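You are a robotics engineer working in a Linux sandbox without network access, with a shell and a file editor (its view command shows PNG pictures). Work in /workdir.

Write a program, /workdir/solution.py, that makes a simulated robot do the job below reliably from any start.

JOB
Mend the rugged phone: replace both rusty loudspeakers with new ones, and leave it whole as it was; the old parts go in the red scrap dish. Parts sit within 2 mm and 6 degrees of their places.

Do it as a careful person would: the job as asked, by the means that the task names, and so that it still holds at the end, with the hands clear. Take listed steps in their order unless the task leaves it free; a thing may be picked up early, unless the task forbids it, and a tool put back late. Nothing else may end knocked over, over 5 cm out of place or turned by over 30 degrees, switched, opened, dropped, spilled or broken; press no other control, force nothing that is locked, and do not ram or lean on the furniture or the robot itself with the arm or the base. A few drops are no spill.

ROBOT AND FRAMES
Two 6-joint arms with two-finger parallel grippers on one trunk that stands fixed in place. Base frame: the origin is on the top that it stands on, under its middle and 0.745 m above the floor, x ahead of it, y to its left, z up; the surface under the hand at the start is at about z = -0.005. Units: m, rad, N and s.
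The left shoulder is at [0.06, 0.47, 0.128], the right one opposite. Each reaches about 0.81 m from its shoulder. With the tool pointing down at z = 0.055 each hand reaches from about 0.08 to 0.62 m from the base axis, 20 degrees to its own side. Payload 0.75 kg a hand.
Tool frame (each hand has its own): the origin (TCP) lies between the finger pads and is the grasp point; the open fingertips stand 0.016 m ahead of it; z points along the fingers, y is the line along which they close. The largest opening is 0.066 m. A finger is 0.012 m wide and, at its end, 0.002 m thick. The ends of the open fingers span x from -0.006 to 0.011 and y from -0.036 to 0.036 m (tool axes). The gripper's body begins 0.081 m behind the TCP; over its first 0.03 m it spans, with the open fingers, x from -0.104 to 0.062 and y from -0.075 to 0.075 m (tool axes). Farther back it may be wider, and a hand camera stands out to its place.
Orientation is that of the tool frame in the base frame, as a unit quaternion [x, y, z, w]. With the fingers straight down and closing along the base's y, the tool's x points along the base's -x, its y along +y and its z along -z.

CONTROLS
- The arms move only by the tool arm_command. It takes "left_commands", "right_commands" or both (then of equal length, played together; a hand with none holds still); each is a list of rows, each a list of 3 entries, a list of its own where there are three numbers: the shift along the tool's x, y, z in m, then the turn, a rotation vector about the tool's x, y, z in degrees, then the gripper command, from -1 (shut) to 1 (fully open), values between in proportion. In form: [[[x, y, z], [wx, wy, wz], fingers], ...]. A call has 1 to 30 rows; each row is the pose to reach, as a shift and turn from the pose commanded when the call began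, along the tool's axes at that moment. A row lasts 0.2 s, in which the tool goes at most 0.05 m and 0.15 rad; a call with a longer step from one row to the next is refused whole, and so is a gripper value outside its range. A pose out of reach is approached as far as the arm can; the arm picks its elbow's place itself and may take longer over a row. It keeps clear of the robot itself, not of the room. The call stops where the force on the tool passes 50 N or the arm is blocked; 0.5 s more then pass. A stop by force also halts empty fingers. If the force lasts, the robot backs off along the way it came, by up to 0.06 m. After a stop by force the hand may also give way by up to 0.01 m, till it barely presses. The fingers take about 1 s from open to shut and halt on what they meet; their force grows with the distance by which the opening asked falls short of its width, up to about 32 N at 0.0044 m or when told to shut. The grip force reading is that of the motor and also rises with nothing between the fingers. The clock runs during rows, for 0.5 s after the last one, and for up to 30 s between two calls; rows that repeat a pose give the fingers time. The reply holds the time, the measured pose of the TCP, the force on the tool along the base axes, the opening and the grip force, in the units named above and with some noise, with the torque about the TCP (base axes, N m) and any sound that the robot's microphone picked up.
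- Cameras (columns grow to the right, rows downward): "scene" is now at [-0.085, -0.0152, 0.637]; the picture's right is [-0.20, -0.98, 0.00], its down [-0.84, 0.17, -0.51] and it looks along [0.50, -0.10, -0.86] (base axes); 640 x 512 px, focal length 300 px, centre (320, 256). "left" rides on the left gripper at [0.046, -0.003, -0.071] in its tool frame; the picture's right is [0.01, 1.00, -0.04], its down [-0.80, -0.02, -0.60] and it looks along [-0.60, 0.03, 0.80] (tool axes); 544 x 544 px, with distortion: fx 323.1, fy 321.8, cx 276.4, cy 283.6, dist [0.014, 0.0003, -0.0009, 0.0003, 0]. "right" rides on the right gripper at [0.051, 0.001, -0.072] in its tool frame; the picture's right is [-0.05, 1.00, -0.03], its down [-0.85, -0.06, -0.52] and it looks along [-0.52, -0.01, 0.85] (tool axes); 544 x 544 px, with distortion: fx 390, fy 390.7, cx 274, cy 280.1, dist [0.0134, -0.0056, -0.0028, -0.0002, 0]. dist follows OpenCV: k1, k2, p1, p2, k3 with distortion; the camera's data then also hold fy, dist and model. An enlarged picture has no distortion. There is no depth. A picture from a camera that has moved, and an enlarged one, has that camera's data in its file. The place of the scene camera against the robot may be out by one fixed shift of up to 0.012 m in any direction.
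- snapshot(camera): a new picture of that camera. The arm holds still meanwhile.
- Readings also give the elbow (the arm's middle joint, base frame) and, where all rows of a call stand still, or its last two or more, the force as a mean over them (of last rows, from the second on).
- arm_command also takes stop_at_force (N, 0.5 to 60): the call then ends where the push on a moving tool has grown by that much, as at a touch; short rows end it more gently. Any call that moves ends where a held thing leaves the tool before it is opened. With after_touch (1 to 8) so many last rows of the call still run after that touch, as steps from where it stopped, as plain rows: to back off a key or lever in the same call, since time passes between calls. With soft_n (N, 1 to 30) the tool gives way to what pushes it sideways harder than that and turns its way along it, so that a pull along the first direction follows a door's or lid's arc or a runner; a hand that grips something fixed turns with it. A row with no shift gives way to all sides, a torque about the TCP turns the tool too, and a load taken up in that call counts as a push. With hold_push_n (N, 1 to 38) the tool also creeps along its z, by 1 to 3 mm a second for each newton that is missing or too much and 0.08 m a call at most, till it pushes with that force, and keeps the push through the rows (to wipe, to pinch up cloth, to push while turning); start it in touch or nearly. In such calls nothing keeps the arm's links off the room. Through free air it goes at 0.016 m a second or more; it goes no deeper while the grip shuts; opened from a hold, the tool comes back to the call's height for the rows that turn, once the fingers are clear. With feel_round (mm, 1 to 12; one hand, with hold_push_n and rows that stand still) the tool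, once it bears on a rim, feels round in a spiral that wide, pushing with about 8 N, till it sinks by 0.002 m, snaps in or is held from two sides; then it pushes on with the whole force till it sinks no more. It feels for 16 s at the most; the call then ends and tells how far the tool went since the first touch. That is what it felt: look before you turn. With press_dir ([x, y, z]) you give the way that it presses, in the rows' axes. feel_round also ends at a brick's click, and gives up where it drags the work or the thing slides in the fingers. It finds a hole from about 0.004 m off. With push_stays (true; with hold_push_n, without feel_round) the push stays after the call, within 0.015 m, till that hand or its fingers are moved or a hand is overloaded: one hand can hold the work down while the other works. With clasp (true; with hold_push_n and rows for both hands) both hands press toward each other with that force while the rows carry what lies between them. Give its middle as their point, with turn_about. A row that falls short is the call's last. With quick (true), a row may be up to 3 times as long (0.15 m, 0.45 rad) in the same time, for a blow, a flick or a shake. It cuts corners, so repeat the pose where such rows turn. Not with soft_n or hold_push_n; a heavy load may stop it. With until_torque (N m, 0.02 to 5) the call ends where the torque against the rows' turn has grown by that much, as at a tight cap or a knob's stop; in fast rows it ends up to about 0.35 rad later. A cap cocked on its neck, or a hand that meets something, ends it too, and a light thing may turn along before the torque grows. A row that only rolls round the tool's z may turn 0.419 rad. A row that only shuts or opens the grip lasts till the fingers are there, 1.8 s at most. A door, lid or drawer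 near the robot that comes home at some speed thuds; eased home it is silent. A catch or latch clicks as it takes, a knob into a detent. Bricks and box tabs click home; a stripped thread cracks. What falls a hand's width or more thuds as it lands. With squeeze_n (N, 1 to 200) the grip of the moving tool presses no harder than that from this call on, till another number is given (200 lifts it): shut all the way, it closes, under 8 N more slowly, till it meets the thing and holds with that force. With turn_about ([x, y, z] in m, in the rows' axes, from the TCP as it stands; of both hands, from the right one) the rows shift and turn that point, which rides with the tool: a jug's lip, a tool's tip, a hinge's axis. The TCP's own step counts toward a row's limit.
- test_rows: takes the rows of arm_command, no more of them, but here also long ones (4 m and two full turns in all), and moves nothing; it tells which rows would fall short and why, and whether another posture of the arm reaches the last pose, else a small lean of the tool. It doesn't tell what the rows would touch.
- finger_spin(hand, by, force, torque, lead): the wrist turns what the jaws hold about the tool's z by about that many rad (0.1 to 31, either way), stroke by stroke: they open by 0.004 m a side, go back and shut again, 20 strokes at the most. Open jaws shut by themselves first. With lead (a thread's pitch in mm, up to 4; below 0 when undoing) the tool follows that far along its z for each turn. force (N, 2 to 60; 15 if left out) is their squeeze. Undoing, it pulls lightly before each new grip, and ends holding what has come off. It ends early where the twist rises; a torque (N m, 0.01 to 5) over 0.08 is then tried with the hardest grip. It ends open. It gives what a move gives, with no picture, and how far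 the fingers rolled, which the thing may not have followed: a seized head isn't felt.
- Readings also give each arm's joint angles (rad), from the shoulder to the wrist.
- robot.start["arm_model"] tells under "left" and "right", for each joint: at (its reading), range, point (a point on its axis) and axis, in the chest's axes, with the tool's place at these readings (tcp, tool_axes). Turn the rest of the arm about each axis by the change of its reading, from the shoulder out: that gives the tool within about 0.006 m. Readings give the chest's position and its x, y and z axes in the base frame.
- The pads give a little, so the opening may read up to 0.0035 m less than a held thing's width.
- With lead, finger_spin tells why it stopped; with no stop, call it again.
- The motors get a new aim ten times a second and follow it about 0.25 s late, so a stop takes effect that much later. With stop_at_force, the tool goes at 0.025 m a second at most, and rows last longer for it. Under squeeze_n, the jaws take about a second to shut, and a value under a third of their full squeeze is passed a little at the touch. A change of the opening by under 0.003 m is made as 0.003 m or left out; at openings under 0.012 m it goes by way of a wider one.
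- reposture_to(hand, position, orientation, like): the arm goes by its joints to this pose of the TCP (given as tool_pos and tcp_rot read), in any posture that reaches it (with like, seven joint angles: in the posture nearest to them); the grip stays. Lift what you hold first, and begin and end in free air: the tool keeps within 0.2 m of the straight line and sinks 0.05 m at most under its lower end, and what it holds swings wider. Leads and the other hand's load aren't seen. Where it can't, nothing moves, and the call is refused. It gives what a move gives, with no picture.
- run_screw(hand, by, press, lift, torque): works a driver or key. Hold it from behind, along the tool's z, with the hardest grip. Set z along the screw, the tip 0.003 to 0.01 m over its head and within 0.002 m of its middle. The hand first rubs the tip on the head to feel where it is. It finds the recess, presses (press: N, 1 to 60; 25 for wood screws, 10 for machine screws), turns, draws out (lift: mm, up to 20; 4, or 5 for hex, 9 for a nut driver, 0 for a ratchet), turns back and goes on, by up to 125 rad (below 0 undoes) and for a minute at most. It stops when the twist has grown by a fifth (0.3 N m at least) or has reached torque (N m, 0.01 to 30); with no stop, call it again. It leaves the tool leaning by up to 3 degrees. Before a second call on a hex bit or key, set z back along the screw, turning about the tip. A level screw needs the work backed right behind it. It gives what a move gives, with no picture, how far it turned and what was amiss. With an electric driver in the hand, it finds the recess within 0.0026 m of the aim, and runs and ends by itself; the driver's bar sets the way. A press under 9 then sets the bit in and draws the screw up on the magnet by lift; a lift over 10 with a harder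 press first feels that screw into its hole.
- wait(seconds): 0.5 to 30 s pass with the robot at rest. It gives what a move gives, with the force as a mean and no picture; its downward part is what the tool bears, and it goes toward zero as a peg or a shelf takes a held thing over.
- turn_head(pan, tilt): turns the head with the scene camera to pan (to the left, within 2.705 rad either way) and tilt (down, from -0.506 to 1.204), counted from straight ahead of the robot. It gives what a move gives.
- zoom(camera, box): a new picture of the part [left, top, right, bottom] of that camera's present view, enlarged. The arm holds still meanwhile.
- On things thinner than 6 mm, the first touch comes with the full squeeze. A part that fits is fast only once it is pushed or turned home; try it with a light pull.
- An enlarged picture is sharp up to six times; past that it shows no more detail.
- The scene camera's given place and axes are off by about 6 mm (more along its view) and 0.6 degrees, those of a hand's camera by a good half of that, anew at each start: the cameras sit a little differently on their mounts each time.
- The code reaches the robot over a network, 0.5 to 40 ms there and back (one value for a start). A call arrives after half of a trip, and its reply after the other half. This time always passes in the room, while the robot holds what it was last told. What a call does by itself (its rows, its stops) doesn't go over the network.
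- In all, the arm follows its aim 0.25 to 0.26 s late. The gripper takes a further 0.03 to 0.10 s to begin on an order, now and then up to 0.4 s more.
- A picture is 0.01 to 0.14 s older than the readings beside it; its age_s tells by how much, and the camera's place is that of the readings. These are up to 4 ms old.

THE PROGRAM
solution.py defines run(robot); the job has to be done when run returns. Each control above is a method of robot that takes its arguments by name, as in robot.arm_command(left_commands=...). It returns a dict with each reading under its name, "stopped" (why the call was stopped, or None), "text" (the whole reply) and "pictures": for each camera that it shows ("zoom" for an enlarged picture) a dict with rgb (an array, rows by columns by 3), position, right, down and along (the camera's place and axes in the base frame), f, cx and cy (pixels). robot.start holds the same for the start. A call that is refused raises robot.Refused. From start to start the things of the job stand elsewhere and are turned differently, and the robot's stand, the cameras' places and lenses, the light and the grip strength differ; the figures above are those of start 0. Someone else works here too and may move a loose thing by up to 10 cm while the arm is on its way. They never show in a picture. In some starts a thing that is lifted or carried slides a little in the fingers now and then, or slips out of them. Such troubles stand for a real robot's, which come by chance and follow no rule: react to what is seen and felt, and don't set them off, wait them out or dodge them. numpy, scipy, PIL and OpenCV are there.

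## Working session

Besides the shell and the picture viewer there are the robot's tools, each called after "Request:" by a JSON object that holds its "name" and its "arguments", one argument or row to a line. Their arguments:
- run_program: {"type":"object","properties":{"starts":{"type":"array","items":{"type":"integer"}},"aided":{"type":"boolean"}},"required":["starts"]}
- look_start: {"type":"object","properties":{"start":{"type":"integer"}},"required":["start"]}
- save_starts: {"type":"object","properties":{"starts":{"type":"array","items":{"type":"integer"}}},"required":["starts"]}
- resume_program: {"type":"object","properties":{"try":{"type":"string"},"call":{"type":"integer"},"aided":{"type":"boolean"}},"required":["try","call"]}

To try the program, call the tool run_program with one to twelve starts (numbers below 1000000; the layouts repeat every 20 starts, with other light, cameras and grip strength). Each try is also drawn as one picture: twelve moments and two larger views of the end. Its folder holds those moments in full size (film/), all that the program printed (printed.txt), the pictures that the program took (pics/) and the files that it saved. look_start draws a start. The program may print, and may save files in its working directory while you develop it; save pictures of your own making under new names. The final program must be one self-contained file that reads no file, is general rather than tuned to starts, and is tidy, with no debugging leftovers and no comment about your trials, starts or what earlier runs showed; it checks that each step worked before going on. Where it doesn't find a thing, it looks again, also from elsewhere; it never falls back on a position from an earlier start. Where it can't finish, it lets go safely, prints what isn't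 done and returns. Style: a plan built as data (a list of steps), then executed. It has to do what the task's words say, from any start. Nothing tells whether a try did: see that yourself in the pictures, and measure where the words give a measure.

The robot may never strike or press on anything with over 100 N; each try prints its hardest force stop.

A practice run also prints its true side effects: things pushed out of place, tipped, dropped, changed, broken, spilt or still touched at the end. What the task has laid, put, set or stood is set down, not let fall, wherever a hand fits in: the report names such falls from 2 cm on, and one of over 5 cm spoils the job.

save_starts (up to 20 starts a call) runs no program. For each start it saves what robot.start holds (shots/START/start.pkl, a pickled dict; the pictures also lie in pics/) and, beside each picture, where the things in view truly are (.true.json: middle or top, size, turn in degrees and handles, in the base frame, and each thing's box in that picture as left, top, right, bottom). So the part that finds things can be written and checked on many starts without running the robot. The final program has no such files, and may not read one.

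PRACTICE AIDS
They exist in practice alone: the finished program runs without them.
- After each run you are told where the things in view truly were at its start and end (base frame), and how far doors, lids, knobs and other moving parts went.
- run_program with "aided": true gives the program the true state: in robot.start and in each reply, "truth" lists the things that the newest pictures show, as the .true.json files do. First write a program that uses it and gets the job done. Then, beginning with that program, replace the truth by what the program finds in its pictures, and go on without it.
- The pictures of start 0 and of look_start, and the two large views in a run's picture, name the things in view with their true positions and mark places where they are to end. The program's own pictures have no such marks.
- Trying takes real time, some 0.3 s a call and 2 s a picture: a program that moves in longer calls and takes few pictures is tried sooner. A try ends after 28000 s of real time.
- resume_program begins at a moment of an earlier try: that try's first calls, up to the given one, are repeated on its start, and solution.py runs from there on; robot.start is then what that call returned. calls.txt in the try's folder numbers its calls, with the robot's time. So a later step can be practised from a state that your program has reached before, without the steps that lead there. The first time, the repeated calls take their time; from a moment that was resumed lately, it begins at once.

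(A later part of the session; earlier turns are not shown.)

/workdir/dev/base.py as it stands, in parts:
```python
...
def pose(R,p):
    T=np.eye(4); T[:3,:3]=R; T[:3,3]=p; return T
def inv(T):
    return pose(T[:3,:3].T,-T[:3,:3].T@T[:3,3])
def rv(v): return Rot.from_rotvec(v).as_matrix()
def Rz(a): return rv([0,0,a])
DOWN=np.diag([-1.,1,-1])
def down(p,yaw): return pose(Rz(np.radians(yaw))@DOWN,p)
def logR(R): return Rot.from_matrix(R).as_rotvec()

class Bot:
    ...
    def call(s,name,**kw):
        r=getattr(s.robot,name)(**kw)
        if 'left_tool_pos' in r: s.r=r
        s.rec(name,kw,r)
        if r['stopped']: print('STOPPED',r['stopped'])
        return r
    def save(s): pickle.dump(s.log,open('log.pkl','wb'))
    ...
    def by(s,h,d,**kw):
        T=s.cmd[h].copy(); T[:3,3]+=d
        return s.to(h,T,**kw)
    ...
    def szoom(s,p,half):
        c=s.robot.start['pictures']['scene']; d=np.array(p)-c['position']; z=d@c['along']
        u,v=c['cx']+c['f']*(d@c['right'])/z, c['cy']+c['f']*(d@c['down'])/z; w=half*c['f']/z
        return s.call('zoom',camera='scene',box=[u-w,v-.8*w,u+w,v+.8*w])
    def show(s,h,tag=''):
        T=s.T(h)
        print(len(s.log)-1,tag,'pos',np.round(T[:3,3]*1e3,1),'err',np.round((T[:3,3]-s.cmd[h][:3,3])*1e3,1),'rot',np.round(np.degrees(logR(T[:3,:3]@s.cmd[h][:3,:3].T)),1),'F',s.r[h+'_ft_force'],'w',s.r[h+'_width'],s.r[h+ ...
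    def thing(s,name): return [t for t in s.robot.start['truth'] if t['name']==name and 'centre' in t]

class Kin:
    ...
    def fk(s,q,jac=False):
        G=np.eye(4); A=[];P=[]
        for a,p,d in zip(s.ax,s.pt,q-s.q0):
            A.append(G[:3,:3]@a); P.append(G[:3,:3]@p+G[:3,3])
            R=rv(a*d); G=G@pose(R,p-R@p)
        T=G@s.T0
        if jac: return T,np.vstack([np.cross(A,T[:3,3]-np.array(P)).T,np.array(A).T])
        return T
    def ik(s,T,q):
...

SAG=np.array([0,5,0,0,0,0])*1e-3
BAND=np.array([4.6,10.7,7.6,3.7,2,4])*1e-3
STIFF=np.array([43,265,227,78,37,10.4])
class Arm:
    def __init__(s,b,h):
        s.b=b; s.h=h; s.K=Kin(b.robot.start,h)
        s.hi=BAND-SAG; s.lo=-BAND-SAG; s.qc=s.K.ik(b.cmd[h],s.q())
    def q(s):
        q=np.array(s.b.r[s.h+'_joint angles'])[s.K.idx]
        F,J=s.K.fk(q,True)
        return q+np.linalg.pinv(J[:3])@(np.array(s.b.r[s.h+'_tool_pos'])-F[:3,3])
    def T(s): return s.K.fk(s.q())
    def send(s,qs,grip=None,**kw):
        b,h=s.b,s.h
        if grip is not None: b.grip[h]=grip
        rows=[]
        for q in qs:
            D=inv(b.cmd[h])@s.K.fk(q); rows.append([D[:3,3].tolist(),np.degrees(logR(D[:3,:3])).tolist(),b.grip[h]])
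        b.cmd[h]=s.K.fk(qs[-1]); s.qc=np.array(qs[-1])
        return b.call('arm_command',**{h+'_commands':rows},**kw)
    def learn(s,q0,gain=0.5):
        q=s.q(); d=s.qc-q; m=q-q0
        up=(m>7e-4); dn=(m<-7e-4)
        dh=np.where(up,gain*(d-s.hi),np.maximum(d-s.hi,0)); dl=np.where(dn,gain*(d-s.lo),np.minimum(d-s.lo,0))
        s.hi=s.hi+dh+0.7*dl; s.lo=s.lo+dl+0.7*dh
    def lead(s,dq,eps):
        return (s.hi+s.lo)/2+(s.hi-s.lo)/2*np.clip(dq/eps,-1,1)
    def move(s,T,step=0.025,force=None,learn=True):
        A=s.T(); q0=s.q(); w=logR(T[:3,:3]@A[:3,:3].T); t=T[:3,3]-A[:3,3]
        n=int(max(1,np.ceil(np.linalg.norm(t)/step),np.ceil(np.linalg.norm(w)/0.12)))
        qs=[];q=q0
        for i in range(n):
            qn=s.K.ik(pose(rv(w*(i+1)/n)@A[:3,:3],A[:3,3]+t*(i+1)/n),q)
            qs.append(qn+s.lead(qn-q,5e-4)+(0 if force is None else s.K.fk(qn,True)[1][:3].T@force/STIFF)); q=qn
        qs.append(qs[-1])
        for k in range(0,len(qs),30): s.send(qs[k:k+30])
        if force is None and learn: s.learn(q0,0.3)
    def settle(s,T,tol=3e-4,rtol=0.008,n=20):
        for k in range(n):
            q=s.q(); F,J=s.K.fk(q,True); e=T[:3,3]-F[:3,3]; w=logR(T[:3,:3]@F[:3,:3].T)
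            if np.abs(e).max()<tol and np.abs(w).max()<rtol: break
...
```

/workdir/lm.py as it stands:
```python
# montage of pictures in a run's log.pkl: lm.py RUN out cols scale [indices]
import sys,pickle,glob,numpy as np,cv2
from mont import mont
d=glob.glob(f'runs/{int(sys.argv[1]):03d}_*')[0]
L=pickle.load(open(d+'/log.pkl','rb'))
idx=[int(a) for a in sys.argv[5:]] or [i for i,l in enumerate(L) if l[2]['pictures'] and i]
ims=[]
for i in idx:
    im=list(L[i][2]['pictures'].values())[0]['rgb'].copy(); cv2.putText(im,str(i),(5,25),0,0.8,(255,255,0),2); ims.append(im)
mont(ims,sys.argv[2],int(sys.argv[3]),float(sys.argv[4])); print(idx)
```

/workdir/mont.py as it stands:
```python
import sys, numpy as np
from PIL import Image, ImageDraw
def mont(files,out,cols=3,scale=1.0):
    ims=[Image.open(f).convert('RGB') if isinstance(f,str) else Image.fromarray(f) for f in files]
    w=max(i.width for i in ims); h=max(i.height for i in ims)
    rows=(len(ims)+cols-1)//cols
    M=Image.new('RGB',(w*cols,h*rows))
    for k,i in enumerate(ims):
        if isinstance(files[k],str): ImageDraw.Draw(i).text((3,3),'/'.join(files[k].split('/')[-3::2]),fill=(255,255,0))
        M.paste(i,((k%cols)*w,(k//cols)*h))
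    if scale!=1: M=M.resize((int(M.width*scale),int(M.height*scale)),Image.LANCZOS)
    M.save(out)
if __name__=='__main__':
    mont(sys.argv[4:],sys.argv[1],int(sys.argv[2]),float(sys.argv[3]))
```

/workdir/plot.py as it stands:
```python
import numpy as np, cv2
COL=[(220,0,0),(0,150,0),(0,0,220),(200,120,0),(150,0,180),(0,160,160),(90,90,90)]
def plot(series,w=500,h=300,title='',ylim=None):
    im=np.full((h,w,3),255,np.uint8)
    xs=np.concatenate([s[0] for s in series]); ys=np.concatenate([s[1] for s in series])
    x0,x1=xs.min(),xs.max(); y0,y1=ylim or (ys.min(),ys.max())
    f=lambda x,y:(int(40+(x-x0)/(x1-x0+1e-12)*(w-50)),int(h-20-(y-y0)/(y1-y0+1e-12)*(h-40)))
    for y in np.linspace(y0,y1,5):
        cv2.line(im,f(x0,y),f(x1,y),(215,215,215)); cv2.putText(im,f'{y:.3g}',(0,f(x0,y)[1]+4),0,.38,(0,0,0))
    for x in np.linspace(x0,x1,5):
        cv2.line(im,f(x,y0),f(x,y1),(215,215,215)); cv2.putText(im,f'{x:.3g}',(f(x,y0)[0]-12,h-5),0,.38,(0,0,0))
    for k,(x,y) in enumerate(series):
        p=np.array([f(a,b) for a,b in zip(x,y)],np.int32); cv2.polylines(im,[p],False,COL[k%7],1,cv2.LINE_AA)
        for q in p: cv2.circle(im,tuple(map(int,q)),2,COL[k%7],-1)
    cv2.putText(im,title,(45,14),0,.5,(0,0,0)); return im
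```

View /workdir/tmp/a.png

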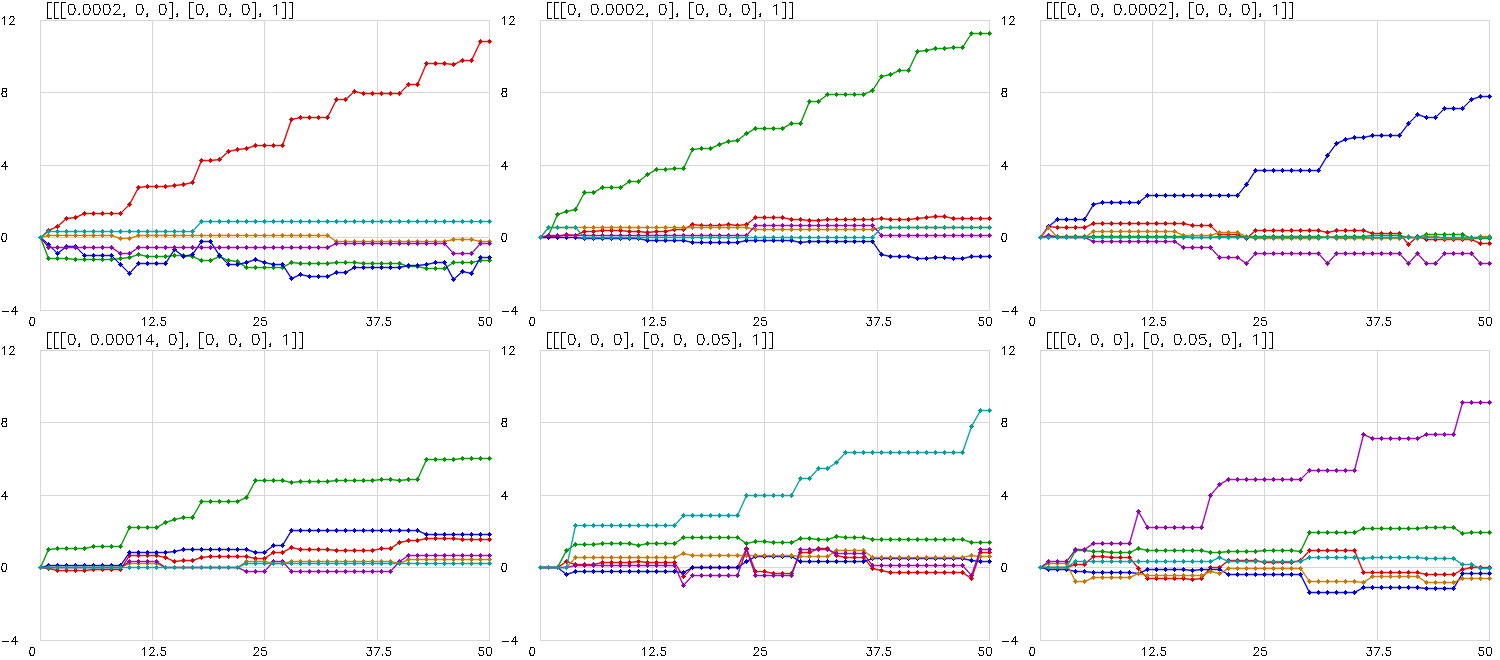

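```bash
cd /workdir
python3 - <<'EOF'
s=open('dev/base.py').read()
s=s[:s.index('SAG=np')]+'''
SAG=np.array([0,5,0,0,0,0])*1e-3
BAND=np.array([4.6,10.7,7.6,3.7,2,4])*1e-3
STIFF=np.array([43,265,227,78,37,10.4])
class Arm:
    def __init__(s,b,h):
        s.b=b; s.h=h; s.K=Kin(b.robot.start,h)
        s.mid=-SAG; s.qc=s.K.ik(b.cmd[h],s.q())
    def q(s):
        q=np.array(s.b.r[s.h+'_joint angles'])[s.K.idx]
        F,J=s.K.fk(q,True)
        return q+np.linalg.pinv(J[:3])@(np.array(s.b.r[s.h+'_tool_pos'])-F[:3,3])
    def T(s): return s.K.fk(s.q())
    def send(s,qs,grip=None,**kw):
        b,h=s.b,s.h
        if grip is not None: b.grip[h]=grip
        rows=[]
        for q in qs:
            D=inv(b.cmd[h])@s.K.fk(q); t=np.round(D[:3,3],4); w=np.round(logR(D[:3,:3]),3)
            rows.append([t.tolist(),np.degrees(w).tolist(),b.grip[h]])
        b.cmd[h]=b.cmd[h]@pose(rv(w),t); s.qc=s.K.ik(b.cmd[h],qs[-1])
        return b.call('arm_command',**{h+'_commands':rows},**kw)
    def learn(s,q0,gain=0.3):
        q=s.q(); d=s.qc-q-s.mid; m=q-q0
        s.mid=s.mid+gain*(d-np.where(np.abs(m)>1.6e-3,np.sign(m)*BAND,np.clip(d,-BAND,BAND)))
    def lead(s,dq,eps): return s.mid+BAND*np.clip(dq/eps,-1,1)
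    def move(s,T,step=0.025,force=None,learn=True):
        A=s.T(); q0=s.q(); w=logR(T[:3,:3]@A[:3,:3].T); t=T[:3,3]-A[:3,3]
        n=int(max(1,np.ceil(np.linalg.norm(t)/step),np.ceil(np.linalg.norm(w)/0.10)))
        qs=[];q=q0
        for i in range(n):
            qn=s.K.ik(pose(rv(w*(i+1)/n)@A[:3,:3],A[:3,3]+t*(i+1)/n),q)
            qs.append(qn+s.lead(qn-q,5e-4)+(0 if force is None else s.K.fk(qn,True)[1][:3].T@force/STIFF)); q=qn
        qs.append(qs[-1])
        for k in range(0,len(qs),30): s.send(qs[k:k+30])
        if force is None and learn: s.learn(q0)
    def settle(s,T,tol=(4e-4,4e-4,7e-4),rtol=0.012,n=20):
        for k in range(n):
            q=s.q(); F,J=s.K.fk(q,True); e=T[:3,3]-F[:3,3]; w=logR(T[:3,:3]@F[:3,:3].T)
            if np.all(np.abs(e)<tol) and np.abs(w).max()<rtol: break
            dq=np.linalg.solve(J,np.r_[e,w])
            dq[3:]*=np.abs(dq[3:])>rtol*0.5
            dq[:3]=np.linalg.solve(J[:3,:3],e-J[:3,3:]@dq[3:])
            dq[:3]*=np.abs(dq[:3])*np.linalg.norm(J[:3,:3],axis=0)>2.5e-4
            s.send([q+0.8*dq+s.lead(dq,1e-5)]); s.learn(q)
        return k,np.round((T[:3,3]-s.T()[:3,3])*1e3,1)
    def go(s,T):
        s.move(T); r=s.settle(T); s.b.show(s.h,f'go {r}')
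    def grip(s,g,**kw):
        s.b.grip[s.h]=g
        return s.b.call('arm_command',**{s.h+'_commands':[[[0,0,0],[0,0,0],g]]},**kw)
'''
open('dev/base.py','w').write(s)
EOF
cat > dev/e2.py <<'EOF'
def run(robot):
    b=Bot(robot); h='left'; a=Arm(b,h); ar=Arm(b,'right')
    try:
        c=b.thing('phone back cover')[0]; p=np.array(c['centre']); yaw=c['yaw']; p[2]=c['foot_top_z'][1]
        ar.move(down([0.25,-0.3,0.2],0))
        a.go(down(p+[0,0,0.025],yaw)); b.call('snapshot',camera=h)
        a.move(down(p+[0,0,0.008],yaw),step=0.004); b.show(h); b.call('snapshot',camera=h)
        a.grip(-1); b.show(h); b.call('snapshot',camera=h)
        for k in range(8):
            b.by(h,[0,0,0.006],step=0.002); b.show(h)
        b.call('snapshot',camera=h)
        b.by(h,[0,0,0.03]); b.call('snapshot',camera=h)
        a.move(down([0.25,0.3,0.08],yaw)); b.show(h)
        r=b.szoom(p,0.09); print([t for t in r['truth'] if 'rusty' in t['name'] or 'batt' in t['name']])
        b.szoom(p+[0.01,0.03,0],0.04);b.szoom(p-[0.01,0.03,0],0.04)
    finally: b.save()
EOF
cat dev/base.py dev/e2.py > solution.py
```

```text
(no output)
```

Request:
{"name": "run_program", "arguments": {
  "starts": [0],
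  "aided": true
}}

```text
start 0: the program ran to its end; ended at 25 s after 24 calls; force stops 0; side effects: mend cover is still touched; picture: runs/013_start0/film.png
truly, at the start (base frame, m): clamped rugged phone middle [0.229, 0.09, 0.017], turned -114.0 degrees; new loudspeaker middle [0.225, -0.119, 0.011], turned -96.0 degrees; new loudspeaker middle [0.142, -0.109, 0.011], turned -79.0 degrees; phone back cover middle [0.229, 0.09, 0.032], turned -114.0 degrees; red scrap dish top [0.138, -0.189, 0.004], turned -99.0 degrees; rugged phone leaflet middle [0.449, 0.006, 0.125], turned -88.0 degrees; phone job board middle [0.198, 0.017, 0.001], turned -91.0 degrees; red scrap dish middle [0.138, -0.189, 0.008], turned -99.0 degrees
truly, at the end (base frame, m): clamped rugged phone middle [0.247, 0.305, 0.044], turned -114.0 degrees; new loudspeaker middle [0.225, -0.119, 0.012], turned -96.0 degrees; new loudspeaker middle [0.142, -0.109, 0.011], turned -79.0 degrees; phone back cover middle [0.248, 0.305, 0.059], turned -114.0 degrees; red scrap dish top [0.138, -0.189, 0.004], turned -99.0 degrees; red scrap dish middle [0.138, -0.189, 0.008], turned -99.0 degrees; phone job board middle [0.198, 0.017, 0.001], turned -91.0 degrees; rugged phone leaflet middle [0.449, 0.006, 0.125], turned -88.0 degrees; lead box middle [0.068, -0.657, 0.034], turned -37.0 degrees
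4 go (2, array([ 0. ,  0.4, -0.4])) pos [229.   89.6  63.4] err [-1.4  2.1 -3.9] rot [ 1.  -0.2 -0.5] F [-1.2, 2.0, -1.1] w 0.0661 0.1 []
6  pos [228.7  89.5  46.8] err [ 1.4 -2.8  5.2] rot [-0.3 -0.6  0. ] F [0.4, -0.7, 2.1] w 0.0661 0.0 []
8  pos [231.3  88.5  46.5] err [ 4.  -3.8  4.9] rot [-0.8 -1.1  0. ] F [3.9, -4.7, 6.4] w 0.0571 31.9 []
10  pos [231.2  88.6  46.5] err [ 3.9 -3.7 -1.1] rot [-0.8 -1.1  0. ] F [3.7, -6.9, -0.7] w 0.0571 32.0 []
11  pos [229.3  91.4  46.9] err [ 2.  -0.9 -6.7] rot [ 0.1 -0.6 -0.5] F [2.4, -2.2, -9.9] w 0.0571 32.0 []
12  pos [227.6  94.3  47.2] err [  0.3   2.  -12.4] rot [ 1.1 -0.2 -0.5] F [1.1, -3.4, -11.2] w 0.0571 31.8 []
13  pos [225.8  97.4  47.8] err [ -1.5   5.1 -17.8] rot [ 2.   0.3 -0.5] F [1.2, -2.2, -13.5] w 0.0571 31.6 []
14  pos [224.3 100.1  48.2] err [ -3.    7.8 -23.4] rot [ 2.8  0.9 -0.4] F [1.7, -1.8, -16.9] w 0.0571 32.1 []
15  pos [223.6 101.3  53.2] err [ -3.7   9.  -24.4] rot [ 3.4  1.1 -0.4] F [1.3, -1.8, -18.6] w 0.0571 32.6 []
16  pos [223.9 101.1  58.7] err [ -3.4   8.8 -24.9] rot [ 3.4  1.1 -0.4] F [0.9, -1.8, -17.4] w 0.0571 31.9 []
17  pos [223.7 101.   65. ] err [ -3.6   8.7 -24.6] rot [ 3.4  1.1 -0.4] F [1.1, -1.7, -17.4] w 0.0571 32.2 []
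21  pos [245.9 301.5  74.1] err [-2.5  0.6 -7.6] rot [0.9 1.4 0.2] F [5.3, -5.0, -13.5] w 0.0571 31.6 []
[]
```

```bash
cd /workdir; python3 lm.py 13 tmp/a.png 4 0.62
```

```text
[5, 7, 9, 18, 20, 22, 23, 24]
```

View /workdir/tmp/a.png

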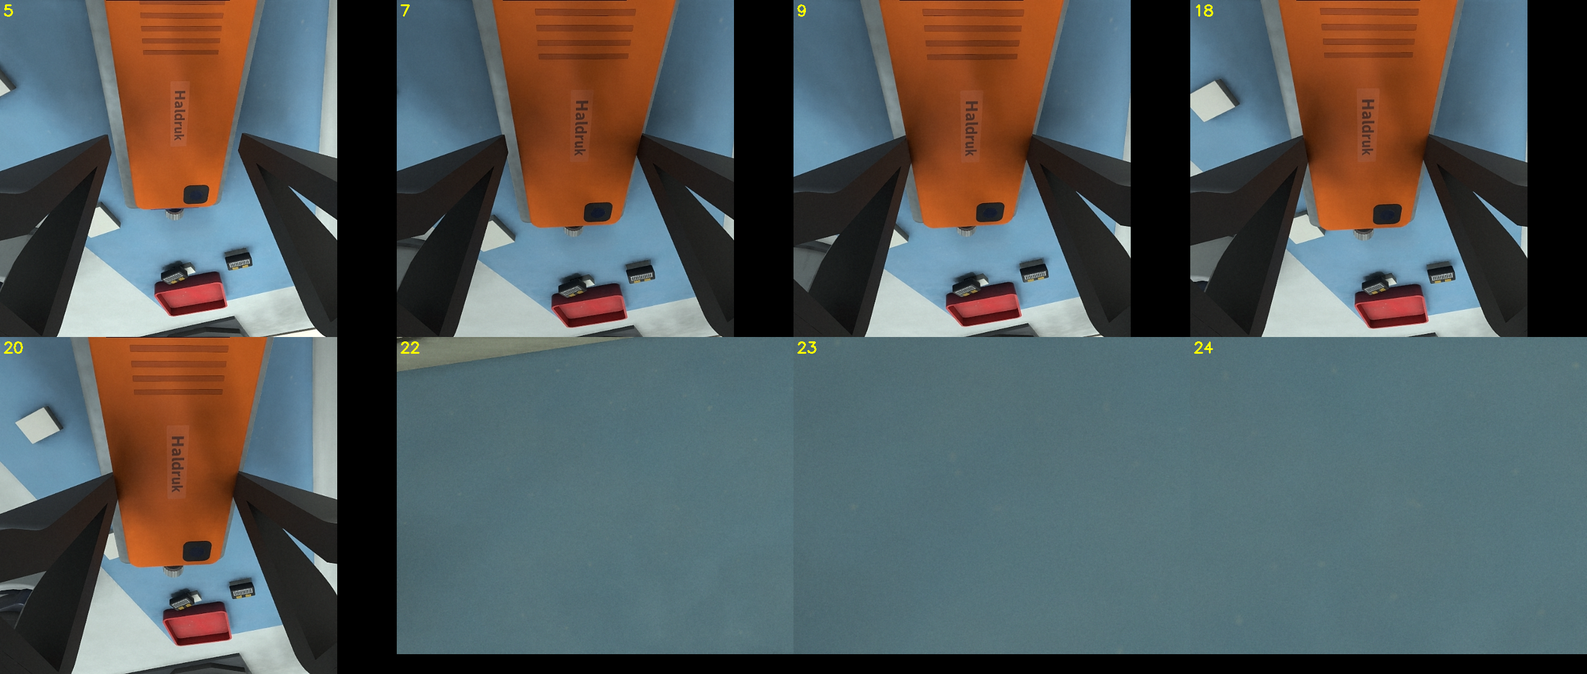

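```bash
cd /workdir; cat > dev/e2.py <<'EOF'
def run(robot):
    b=Bot(robot); h='left'; a=Arm(b,h); ar=Arm(b,'right')
    try:
        c=b.thing('phone back cover')[0]; p=np.array(c['centre']); yaw=c['yaw']; p[2]=c['foot_top_z'][1]
        ar.move(down([0.25,-0.3,0.2],0))
        R=Rz(np.radians(yaw))
        a.move(down(p+R@[0,-0.09,0.04],yaw+90)); b.call('snapshot',camera=h)
        b.call('zoom',camera=h,box=[115,190,205,280]); b.call('zoom',camera=h,box=[360,190,450,280])
        a.move(down(p+R@[0,-0.1,0.0],yaw+90)@pose(rv([0,0.5,0]).T,[0,0,0])); b.call('snapshot',camera=h)
        b.call('zoom',camera=h,box=[140,130,420,410])
        a.move(down(p+R@[0,-0.1,0.1],yaw+90))
        T=pose(rv([-1.2,0,0])@DOWN,[0.2,0.1,0.2]); a.move(T); b.szoom(T[:3,3],0.06)
        T=T@pose(Rz(1.2),[0,0,0]); a.move(T); b.szoom(T[:3,3],0.06)
        a.grip(-0.3); b.szoom(T[:3,3],0.06)
        T=T@pose(Rz(-1.7),[0,0,0]); a.move(T); b.szoom(T[:3,3],0.06)
    finally: b.save()
EOF
cat dev/base.py dev/e2.py > solution.py
```

```text
(no output)
```

Request:
{"name": "run_program", "arguments": {
  "starts": [0],
  "aided": true
}}

```text
start 0: the program ran to its end; ended at 22 s after 17 calls; force stops 0; side effects: none; picture: runs/014_start0/film.png
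truly, at the start (base frame, m): clamped rugged phone middle [0.229, 0.09, 0.017], turned -114.0 degrees; new loudspeaker middle [0.225, -0.119, 0.011], turned -96.0 degrees; new loudspeaker middle [0.142, -0.109, 0.011], turned -79.0 degrees; phone back cover middle [0.229, 0.09, 0.032], turned -114.0 degrees; red scrap dish top [0.138, -0.189, 0.004], turned -99.0 degrees; rugged phone leaflet middle [0.449, 0.006, 0.125], turned -88.0 degrees; phone job board middle [0.198, 0.017, 0.001], turned -91.0 degrees; red scrap dish middle [0.138, -0.189, 0.008], turned -99.0 degrees
truly, at the end (base frame, m): clamped rugged phone middle [0.229, 0.09, 0.017], turned -114.0 degrees; new loudspeaker middle [0.225, -0.119, 0.011], turned -96.0 degrees; new loudspeaker middle [0.142, -0.109, 0.011], turned -79.0 degrees; phone back cover middle [0.229, 0.09, 0.032], turned -114.0 degrees; red scrap dish top [0.138, -0.189, 0.004], turned -99.0 degrees; phone job board middle [0.198, 0.017, 0.001], turned -91.0 degrees; red scrap dish middle [0.138, -0.189, 0.008], turned -99.0 degrees; rugged phone leaflet middle [0.449, 0.006, 0.125], turned -88.0 degrees; lead box middle [0.068, -0.657, 0.034], turned -37.0 degrees
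```

```bash
cd /workdir; python3 lm.py 14 tmp/a.png 3 0.8
```

```text
[3, 4, 5, 7, 8, 11, 13, 15, 17]
```

View /workdir/tmp/a.png

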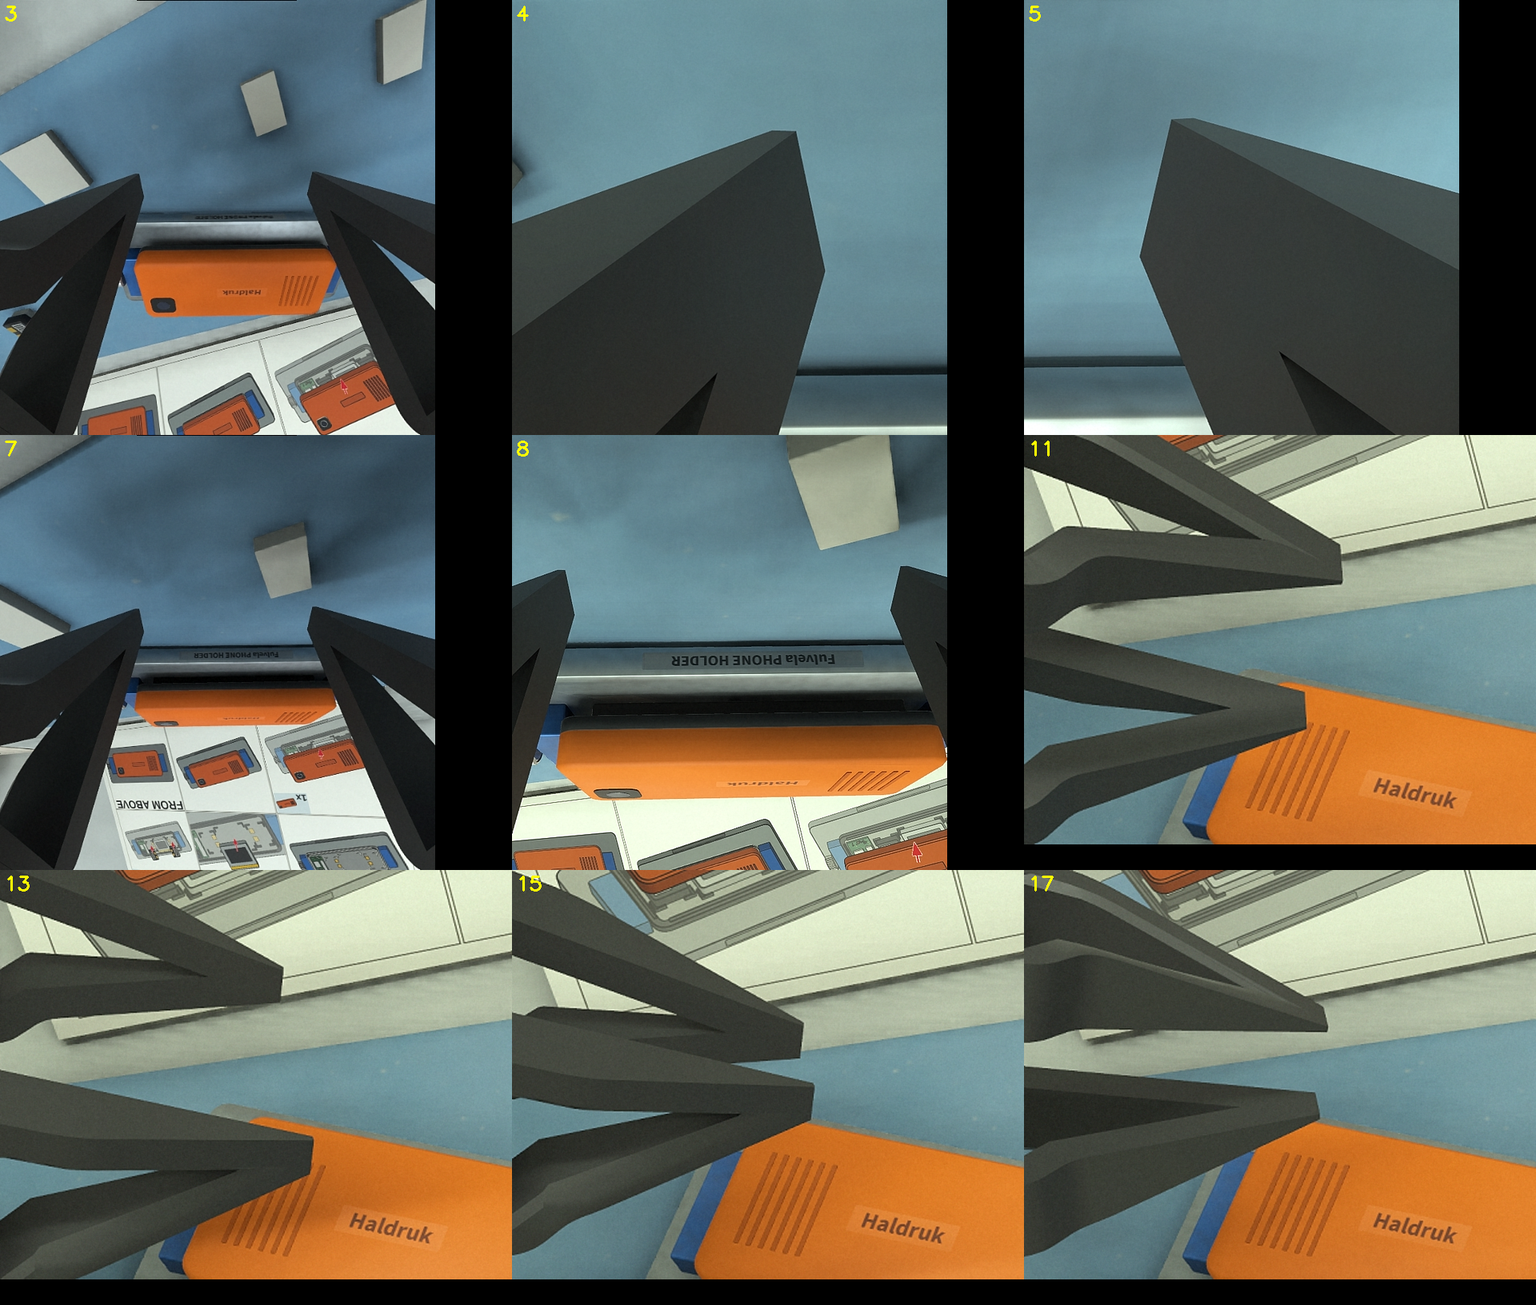

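```bash
cd /workdir; cat > dev/vis.py <<'EOF'
import cv2
from scipy.optimize import least_squares

def apply(T,P): return np.asarray(P,float)@T[:3,:3].T+T[:3,3]
def twist(x): return pose(rv(x[3:6]),x[:3])
class View:
    def __init__(s,pic):
        s.rgb=np.asarray(pic['rgb']); s.h,s.w=s.rgb.shape[:2]
        R=Rot.from_matrix(np.column_stack([pic['right'],pic['down'],pic['along']])).as_matrix()
        s.T=pose(R,pic['position']); s.f=np.array([pic['f'],pic.get('fy',pic['f'])]); s.c=np.array([pic['cx'],pic['cy']])-0.5
        s.dist=np.array(pic.get('dist',np.zeros(5)),float); s.blurs={}
    def project(s,P):
        x,y=(P[...,:2]/np.maximum(P[...,2:],1e-3)).transpose(-1,*range(P.ndim-1))
        k1,k2,p1,p2,k3=s.dist; r=np.minimum(x*x+y*y,2.5); g=1+r*(k1+r*(k2+r*k3))
        return np.stack([x*g+2*p1*x*y+p2*(r+2*x*x),y*g+p1*(r+2*y*y)+2*p2*x*y],-1)*s.f+s.c
    def rays(s,uv):
        Km=np.array([[s.f[0],0,s.c[0]],[0,s.f[1],s.c[1]],[0,0,1]])
        xy=cv2.undistortPoints(np.array(uv,float).reshape(-1,1,2),Km,s.dist)[:,0]
        return np.c_[xy,np.ones(len(xy))]
    def blurred(s,sigma):
        if sigma not in s.blurs: s.blurs[sigma]=cv2.GaussianBlur(s.rgb.astype(np.float32),(0,0),sigma)
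        return s.blurs[sigma]
    def sample(s,uv,sigma=0.7):
        uv=uv.astype(np.float32)
        return cv2.remap(s.blurred(sigma),uv[...,0],uv[...,1],cv2.INTER_LINEAR,borderMode=cv2.BORDER_REPLICATE)
    def inside(s,uv,m=3): return (uv[...,0]>m)&(uv[...,0]<s.w-1-m)&(uv[...,1]>m)&(uv[...,1]<s.h-1-m)
    def ortho(s,T,x,y,z,res):
        X,Y=np.meshgrid(np.arange(x[0],x[1],res),np.arange(y[1],y[0],-res))
        return s.sample(s.project(apply(T,np.stack([X,Y,X*0+z],-1))),0.3)

# edges: rows of point(3) tangent(3) outward(3) colour(3)
def line(a,b,out,col,gap=1.5,trim=0.0):
    a,b=np.array(a,float),np.array(b,float); L=np.linalg.norm(b-a); d=(b-a)/L
    n=gap if isinstance(gap,int) else max(1,int(L/gap)); t=trim+(np.arange(n)+.5)/n*(L-2*trim)
    return np.c_[a+t[:,None]*d,np.tile(np.r_[d,out,np.array(col)/np.linalg.norm(col)],(n,1))]
def normals(v,T,E):
    P=apply(T,E[:,:3]); uv=v.project(P)
    t=v.project(P+E[:,3:6]@T[:3,:3].T*1e-4)-uv; o=v.project(P+E[:,6:9]@T[:3,:3].T*1e-4)-uv
    n=t[:,::-1]*[1,-1]/(np.linalg.norm(t,axis=1)[:,None]+1e-12)
    return uv,n*np.where((n*o).sum(1)<0,-1,1)[:,None]
def search(v,uv,n,col,reach,sigma=0.7):
    st=0.5 if reach<8 else 1.0
    d=np.arange(-np.ceil(reach)-2,np.ceil(reach)+2.01,st); t=n[:,::-1]*[1,-1]
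    line_=sum(v.sample(uv[:,None]+d[None,:,None]*n[:,None]+k*t[:,None],sigma) for k in (-1.2,0,1.2))/3
    f=(line_*col[:,None]).sum(-1); k=int(1/st); g=f[:,:-2*k]-f[:,2*k:]; d=d[k:-k]
    peak=(g[:,1:-1]>=g[:,:-2])&(g[:,1:-1]>g[:,2:])
    sc=np.where(peak,g[:,1:-1],0)*np.exp(-.5*(d[1:-1]/reach)**2)
    i=sc.argmax(1)+1; r=np.arange(len(uv)); a,b,c=g[r,i-1],g[r,i],g[r,i+1]
    off=d[i]+st*np.clip(.5*(a-c)/np.minimum(a-2*b+c,-1e-6),-1,1)
    return off,np.where(v.inside(uv)&(sc.max(1)>0),b,0)
def overlay(v,T,E,k=2,im=None,col=(0,255,0)):
    if im is None: im=cv2.resize(v.rgb,None,fx=k,fy=k,interpolation=cv2.INTER_CUBIC)
    for p in (v.project(apply(T,E[:,:3]))+.5)*k-.5:
        if np.abs(p).max()<5000: cv2.circle(im,(int(p[0]*8),int(p[1]*8)),8,col,-1,cv2.LINE_AA,3)
    return im
def adjust(x0,build,reaches,prior=None,minc=6,verbose=True):
    """dev tool: build(x) -> list of (view,T,E)"""
    x=np.array(x0,float)
    for reach in reaches:
        obs=[]
        for v,T,E in build(x):
            uv,n=normals(v,T,E); off,c=search(v,uv,n,E[:,9:12],reach); obs.append((uv+off[:,None]*n,n,c>minc))
        def res(x):
            r=[((v.project(apply(T,E[:,:3]))-q)*n).sum(1)[ok] for (v,T,E),(q,n,ok) in zip(build(x),obs)]
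            return np.concatenate(r+([prior(x)] if prior else []))
        o=least_squares(res,x,loss='cauchy',f_scale=max(reach/5,.4),x_scale='jac',max_nfev=12); x=o.x
    if verbose: print('n',len(o.fun),'median',np.round(np.median(np.abs(o.fun)),3),'in1',np.round((np.abs(o.fun)<1).mean(),2))
    return x
EOF
cat > dev/env.py <<'EOF'
import sys,glob,json; sys.path[:0]=['/workdir/dev','/workdir']
exec(open('/workdir/dev/base.py').read()); exec(open('/workdir/dev/vis.py').read())
from mont import mont
from plot import plot
np.set_printoptions(precision=2,suppress=True,linewidth=200)
def load(run,start='*'): return pickle.load(open(glob.glob(f'/workdir/runs/{run:03d}_start{start}')[0]+'/log.pkl','rb'))
def view(L,i): return View(list(L[i][2]['pictures'].values())[0])
def tool(r,h): return pose(Rot.from_quat(r[h+'_tcp_rot']).as_matrix(),r[h+'_tool_pos'])
EOF
cat > tmp/fing.py <<'EOF'
exec(open('dev/env.py').read())
# corner pixels, start 0 left
L=load(14); r=L[0][2]; M=inv(tool(r,'left'))@View(r['pictures']['left']).T
for i,pts,y in ((4,[(796-512,131),(825-512,270),(779-512,434),(772-512,130),(0,224)],-.033),(5,[(1172-1024,120),(1140-1024,256),(1215-1024,434),(1193-1024,118),(434,194)],.033)):
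    v=view(L,i); d=v.rays(np.array(pts)/.8)@M[:3,:3].T
    print((M[:3,3]+d*((y-M[1,3])/d[:,1])[:,None])*1e3); print((M[:3,3]+d*((.016-M[2,3])/d[:,2])[:,None])*1e3)
print(M)
Ms=[]
for s in range(20):
    r=pickle.load(open(f'shots/{s}/start.pkl','rb'))
    for h in ('left','right'):
        M=inv(tool(r,h))@View(r['pictures'][h]).T; Ms.append(np.r_[M[:3,3]*1e3,M[:3,2],r['pictures'][h]['f']])
print(np.min(Ms,0),np.max(Ms,0))
EOF
python3 tmp/fing.py
```

```text
[[ -1.58 -33.    30.37]
 [-13.07 -33.    30.79]
 [-15.63 -33.    13.34]
 [  0.96 -33.    25.1 ]
 [ 14.07 -33.   -12.31]]
[[  5.09 -28.71  16.  ]
 [ -4.59 -28.6   16.  ]
 [-17.54 -33.95  16.  ]
 [  5.17 -30.14  16.  ]
 [ -1.02 -47.43  16.  ]]
[[  7.77  33.    10.43]
 [ -1.26  33.    10.46]
 [ -3.74  33.    -4.79]
 [  9.15  33.     7.68]
 [ 17.78  33.   -18.25]]
[[  5.19  35.36  16.  ]
 [ -4.43  35.35  16.  ]
 [-19.05  43.81  16.  ]
 [  5.31  36.66  16.  ]
 [ -0.14  55.22  16.  ]]
[[ 0.01 -0.8  -0.6   0.05]
 [ 1.   -0.02  0.03 -0.  ]
 [-0.04 -0.6   0.8  -0.07]
 [ 0.    0.    0.    1.  ]]
[ 45.22  -7.89 -75.28  -0.64  -0.1    0.77 313.4 ] [ 58.25   7.22 -67.67  -0.5    0.1    0.86 414.8 ]
```

```bash
cd /workdir; cat >> dev/vis.py <<'EOF'
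def strength(v,Ts,E,sigma,cap=25):
    """mean edge response of the model at each of the poses"""
    uv0,n=normals(v,Ts[len(Ts)//2],E)
    uv=v.project(np.einsum('kij,nj->kni',Ts[:,:3,:3],E[:,:3])+Ts[:,None,:3,3])
    g=((v.sample(uv-n*sigma,sigma)-v.sample(uv+n*sigma,sigma))*E[:,9:12]).sum(-1)
    return (np.tanh(g/cap)*v.inside(uv)).mean(1)
DARK=(-1,-1,-1); LIGHT=(1,1,1); WARM=(1,0,-1)
def mm(E,s=1.0): E=np.vstack(E); E[:,:3]*=1e-3*s; return E
EOF
cat > tmp/fing.py <<'EOF'
exec(open('dev/env.py').read())
def fingers(w,p):
    xa,xb,k1,m1,th,k2,m2=p; E=[]; y=w*500; z=16; l=18
    for s in (-1,1):
        E+=[line((xa,s*y,z),(xb,s*y,z),(0,-s,0),DARK,10,.7),
            line((xb,s*y,z),(xb-k1*l,s*(y+m1*l),z-l),(0,-s,0),DARK,10,1),
            line((xa,s*(y+th),z),(xa+k2*l,s*(y+th+m2*l),z-l),(1,0,0),DARK,10,1)]
    return mm(E)
p=np.array([5.1,-4.5,.17,0,1.35,.3,.25])
D=[];X=[]
G=np.stack(np.meshgrid(*[np.arange(-8,8.1,1.)]*3),-1).reshape(-1,3)*1e-3
for s in range(20):
    r=pickle.load(open(f'shots/{s}/start.pkl','rb'))
    for h in ('left','right'):
        v=View(r['pictures'][h]); M=inv(v.T)@tool(r,h); D.append((v,M,r[h+'_width']))
        Ts=np.array([M@pose(np.eye(3),g) for g in G]); sc=strength(v,Ts,fingers(r[h+'_width'],p),2.); X.append(G[sc.argmax()]*1e3)
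L=load(6); ex=[(view(L,i+1),L[i][2]['left_width']) for i in (91,93,95)]
def build(x):
    return [(v,M@pose(np.eye(3),x[7+3*k:10+3*k]*1e-3),fingers(.066,x[:7])) for k,(v,M,w) in enumerate(D)]+[(v,D[0][1]@pose(np.eye(3),x[7:10]*1e-3),fingers(w+x[-1-k]*1e-3,x[:7])) for k,(v,w) in enumerate(ex)]
x=adjust(np.r_[p,np.ravel(X),0,0,0],build,[4,2],lambda x:np.r_[(x[0]+x[1])*30,(x[2:7]-p[2:])*3])
X=x[7:-3].reshape(-1,3); print(np.round(x[:7],3).tolist(),X.mean(0),X.std(0),np.abs(X).max(0),x[-3:], [w for v,M,w in D][:10])
ims=[]
for v,T,E in build(x):
    uv,n=normals(v,T,E); off,c=search(v,uv,n,E[:,9:12],2); print(round(np.median(np.abs(off)),2),end=' ')
    c=uv[0,1].astype(int); ims.append(overlay(v,T,E,1)[c-30:c+90])
mont(ims[::4]+ims[-1:],'tmp/a.png',3)
EOF
time python3 tmp/fing.py
```

```text
Traceback (most recent call last):
  File "/workdir/tmp/fing.py", line 17, in <module>
    L=load(6); ex=[(view(L,i+1),L[i][2]['left_width']) for i in (91,93,95)]
                    ~~~~^^^^^^^
  File "<string>", line 7, in view
  File "<string>", line 8, in __init__
KeyError: 'rgb'

real	0m3.630s
user	0m3.543s
sys	0m0.356s
```

View /workdir/tmp/a.png

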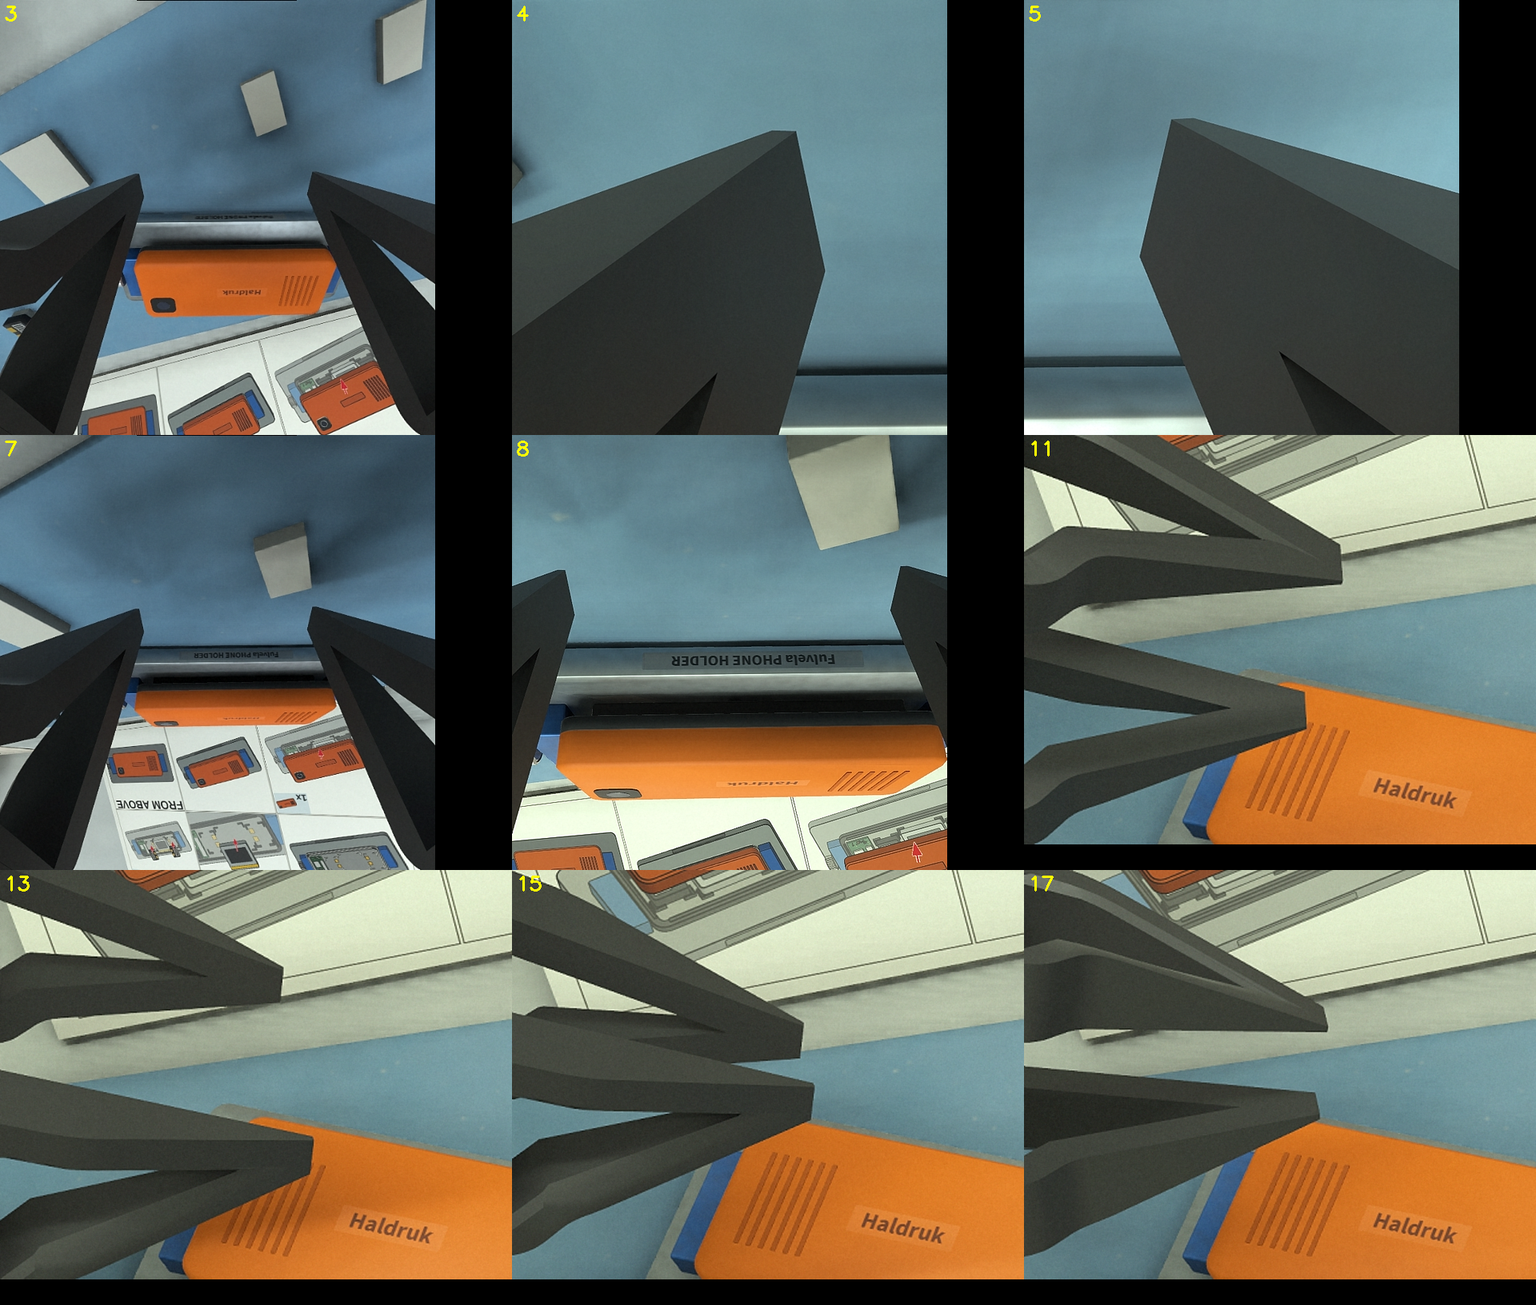

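```bash
cd /workdir; python3 - <<'EOF'
import pickle,glob,numpy as np
from PIL import Image
L=pickle.load(open('runs/006_start0/log.pkl','rb'))
fs=[f for f in sorted(glob.glob('runs/006_start0/pics/*.png')) if '/000_' not in f]
ps=[p for l in L[1:] for p in l[2]['pictures'].values()]
print(len(fs),len(ps))
for f,p in zip(fs,ps): p['rgb']=np.array(Image.open(f).convert('RGB'))
pickle.dump(L,open('runs/006_start0/log.pkl','wb'))
EOF
rm tmp/a.png; time python3 tmp/fing.py
```

```text
24 24
n 2375 median 1.08 in1 0.47
[5.1, -4.5, 0.17, 0.0, 1.35, 0.3, 0.25] [ 3.62  0.62 -0.07] [3.44 1.8  4.01] [8. 4. 8.] [0. 0. 0.] [0.0661, 0.0661, 0.0659, 0.0659, 0.066, 0.066, 0.0659, 0.0659, 0.066, 0.066]
1.47 1.46 1.85 0.64 0.91 0.99 1.7 0.64 0.85 0.99 1.16 1.47 0.23 0.98 1.51 0.8 0.68 1.09 1.54 2.09 1.53 0.85 0.67 1.17 0.75 1.58 1.24 0.84 0.93 0.75 0.7 0.96 0.84 1.28 1.28 1.51 1.9 2.67 1.03 1.13 1.56 1.71 1.96 real	0m6.873s
user	0m6.652s
sys	0m0.621s
```

```bash
cd /workdir; python3 - <<'EOF'
s=open('dev/vis.py').read()
a=s.index("        o=least_squares(res"); b=s.index("    return x\n",a)
s=s[:a]+'''        r=res(x); J=np.array([(res(x+d)-r)/1e-4 for d in np.eye(len(x))*1e-4]).T; dx=np.zeros(len(x)); npri=len(prior(x)) if prior else 0
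        for sc in np.geomspace(reach,max(reach/6,.4),8):
            w=1/(1+((r+J@dx)/sc)**2); w[len(r)-npri:]=1; H=J.T@(J*w[:,None])
            dx=-np.linalg.solve(H+1e-2*np.eye(len(x)),J.T@(w*r))
        x=x+dx
    r=res(x)
    if verbose: print('n',len(r),'median',np.round(np.median(np.abs(r)),3),'in1',np.round((np.abs(r)<1).mean(),2))
'''+s[b:]
open('dev/vis.py','w').write(s)
EOF
sed -i 's/\[4,2\]/[8,5,3,2,2]/' tmp/fing.py; time python3 tmp/fing.py
```

```text
n 2551 median 0.169 in1 0.96
[5.022, -5.022, 0.342, 0.091, 1.467, 0.199, 0.451] [ 4.23  0.65 -0.4 ] [3.66 1.97 4.26] [10.39  4.54 10.28] [-0.25 -0.19  0.05] [0.0661, 0.0661, 0.0659, 0.0659, 0.066, 0.066, 0.0659, 0.0659, 0.066, 0.066]
0.22 0.14 0.13 0.26 0.15 0.12 0.32 0.14 0.21 0.27 0.13 0.14 0.22 0.35 0.17 0.1 0.13 0.08 0.21 0.27 0.15 0.38 0.1 0.46 0.07 0.08 0.24 0.12 0.32 0.13 0.1 0.11 0.12 0.14 0.29 0.26 0.18 0.11 0.38 0.18 0.2 0.15 0.09 
real	0m9.680s
user	0m10.081s
sys	0m0.440s
```

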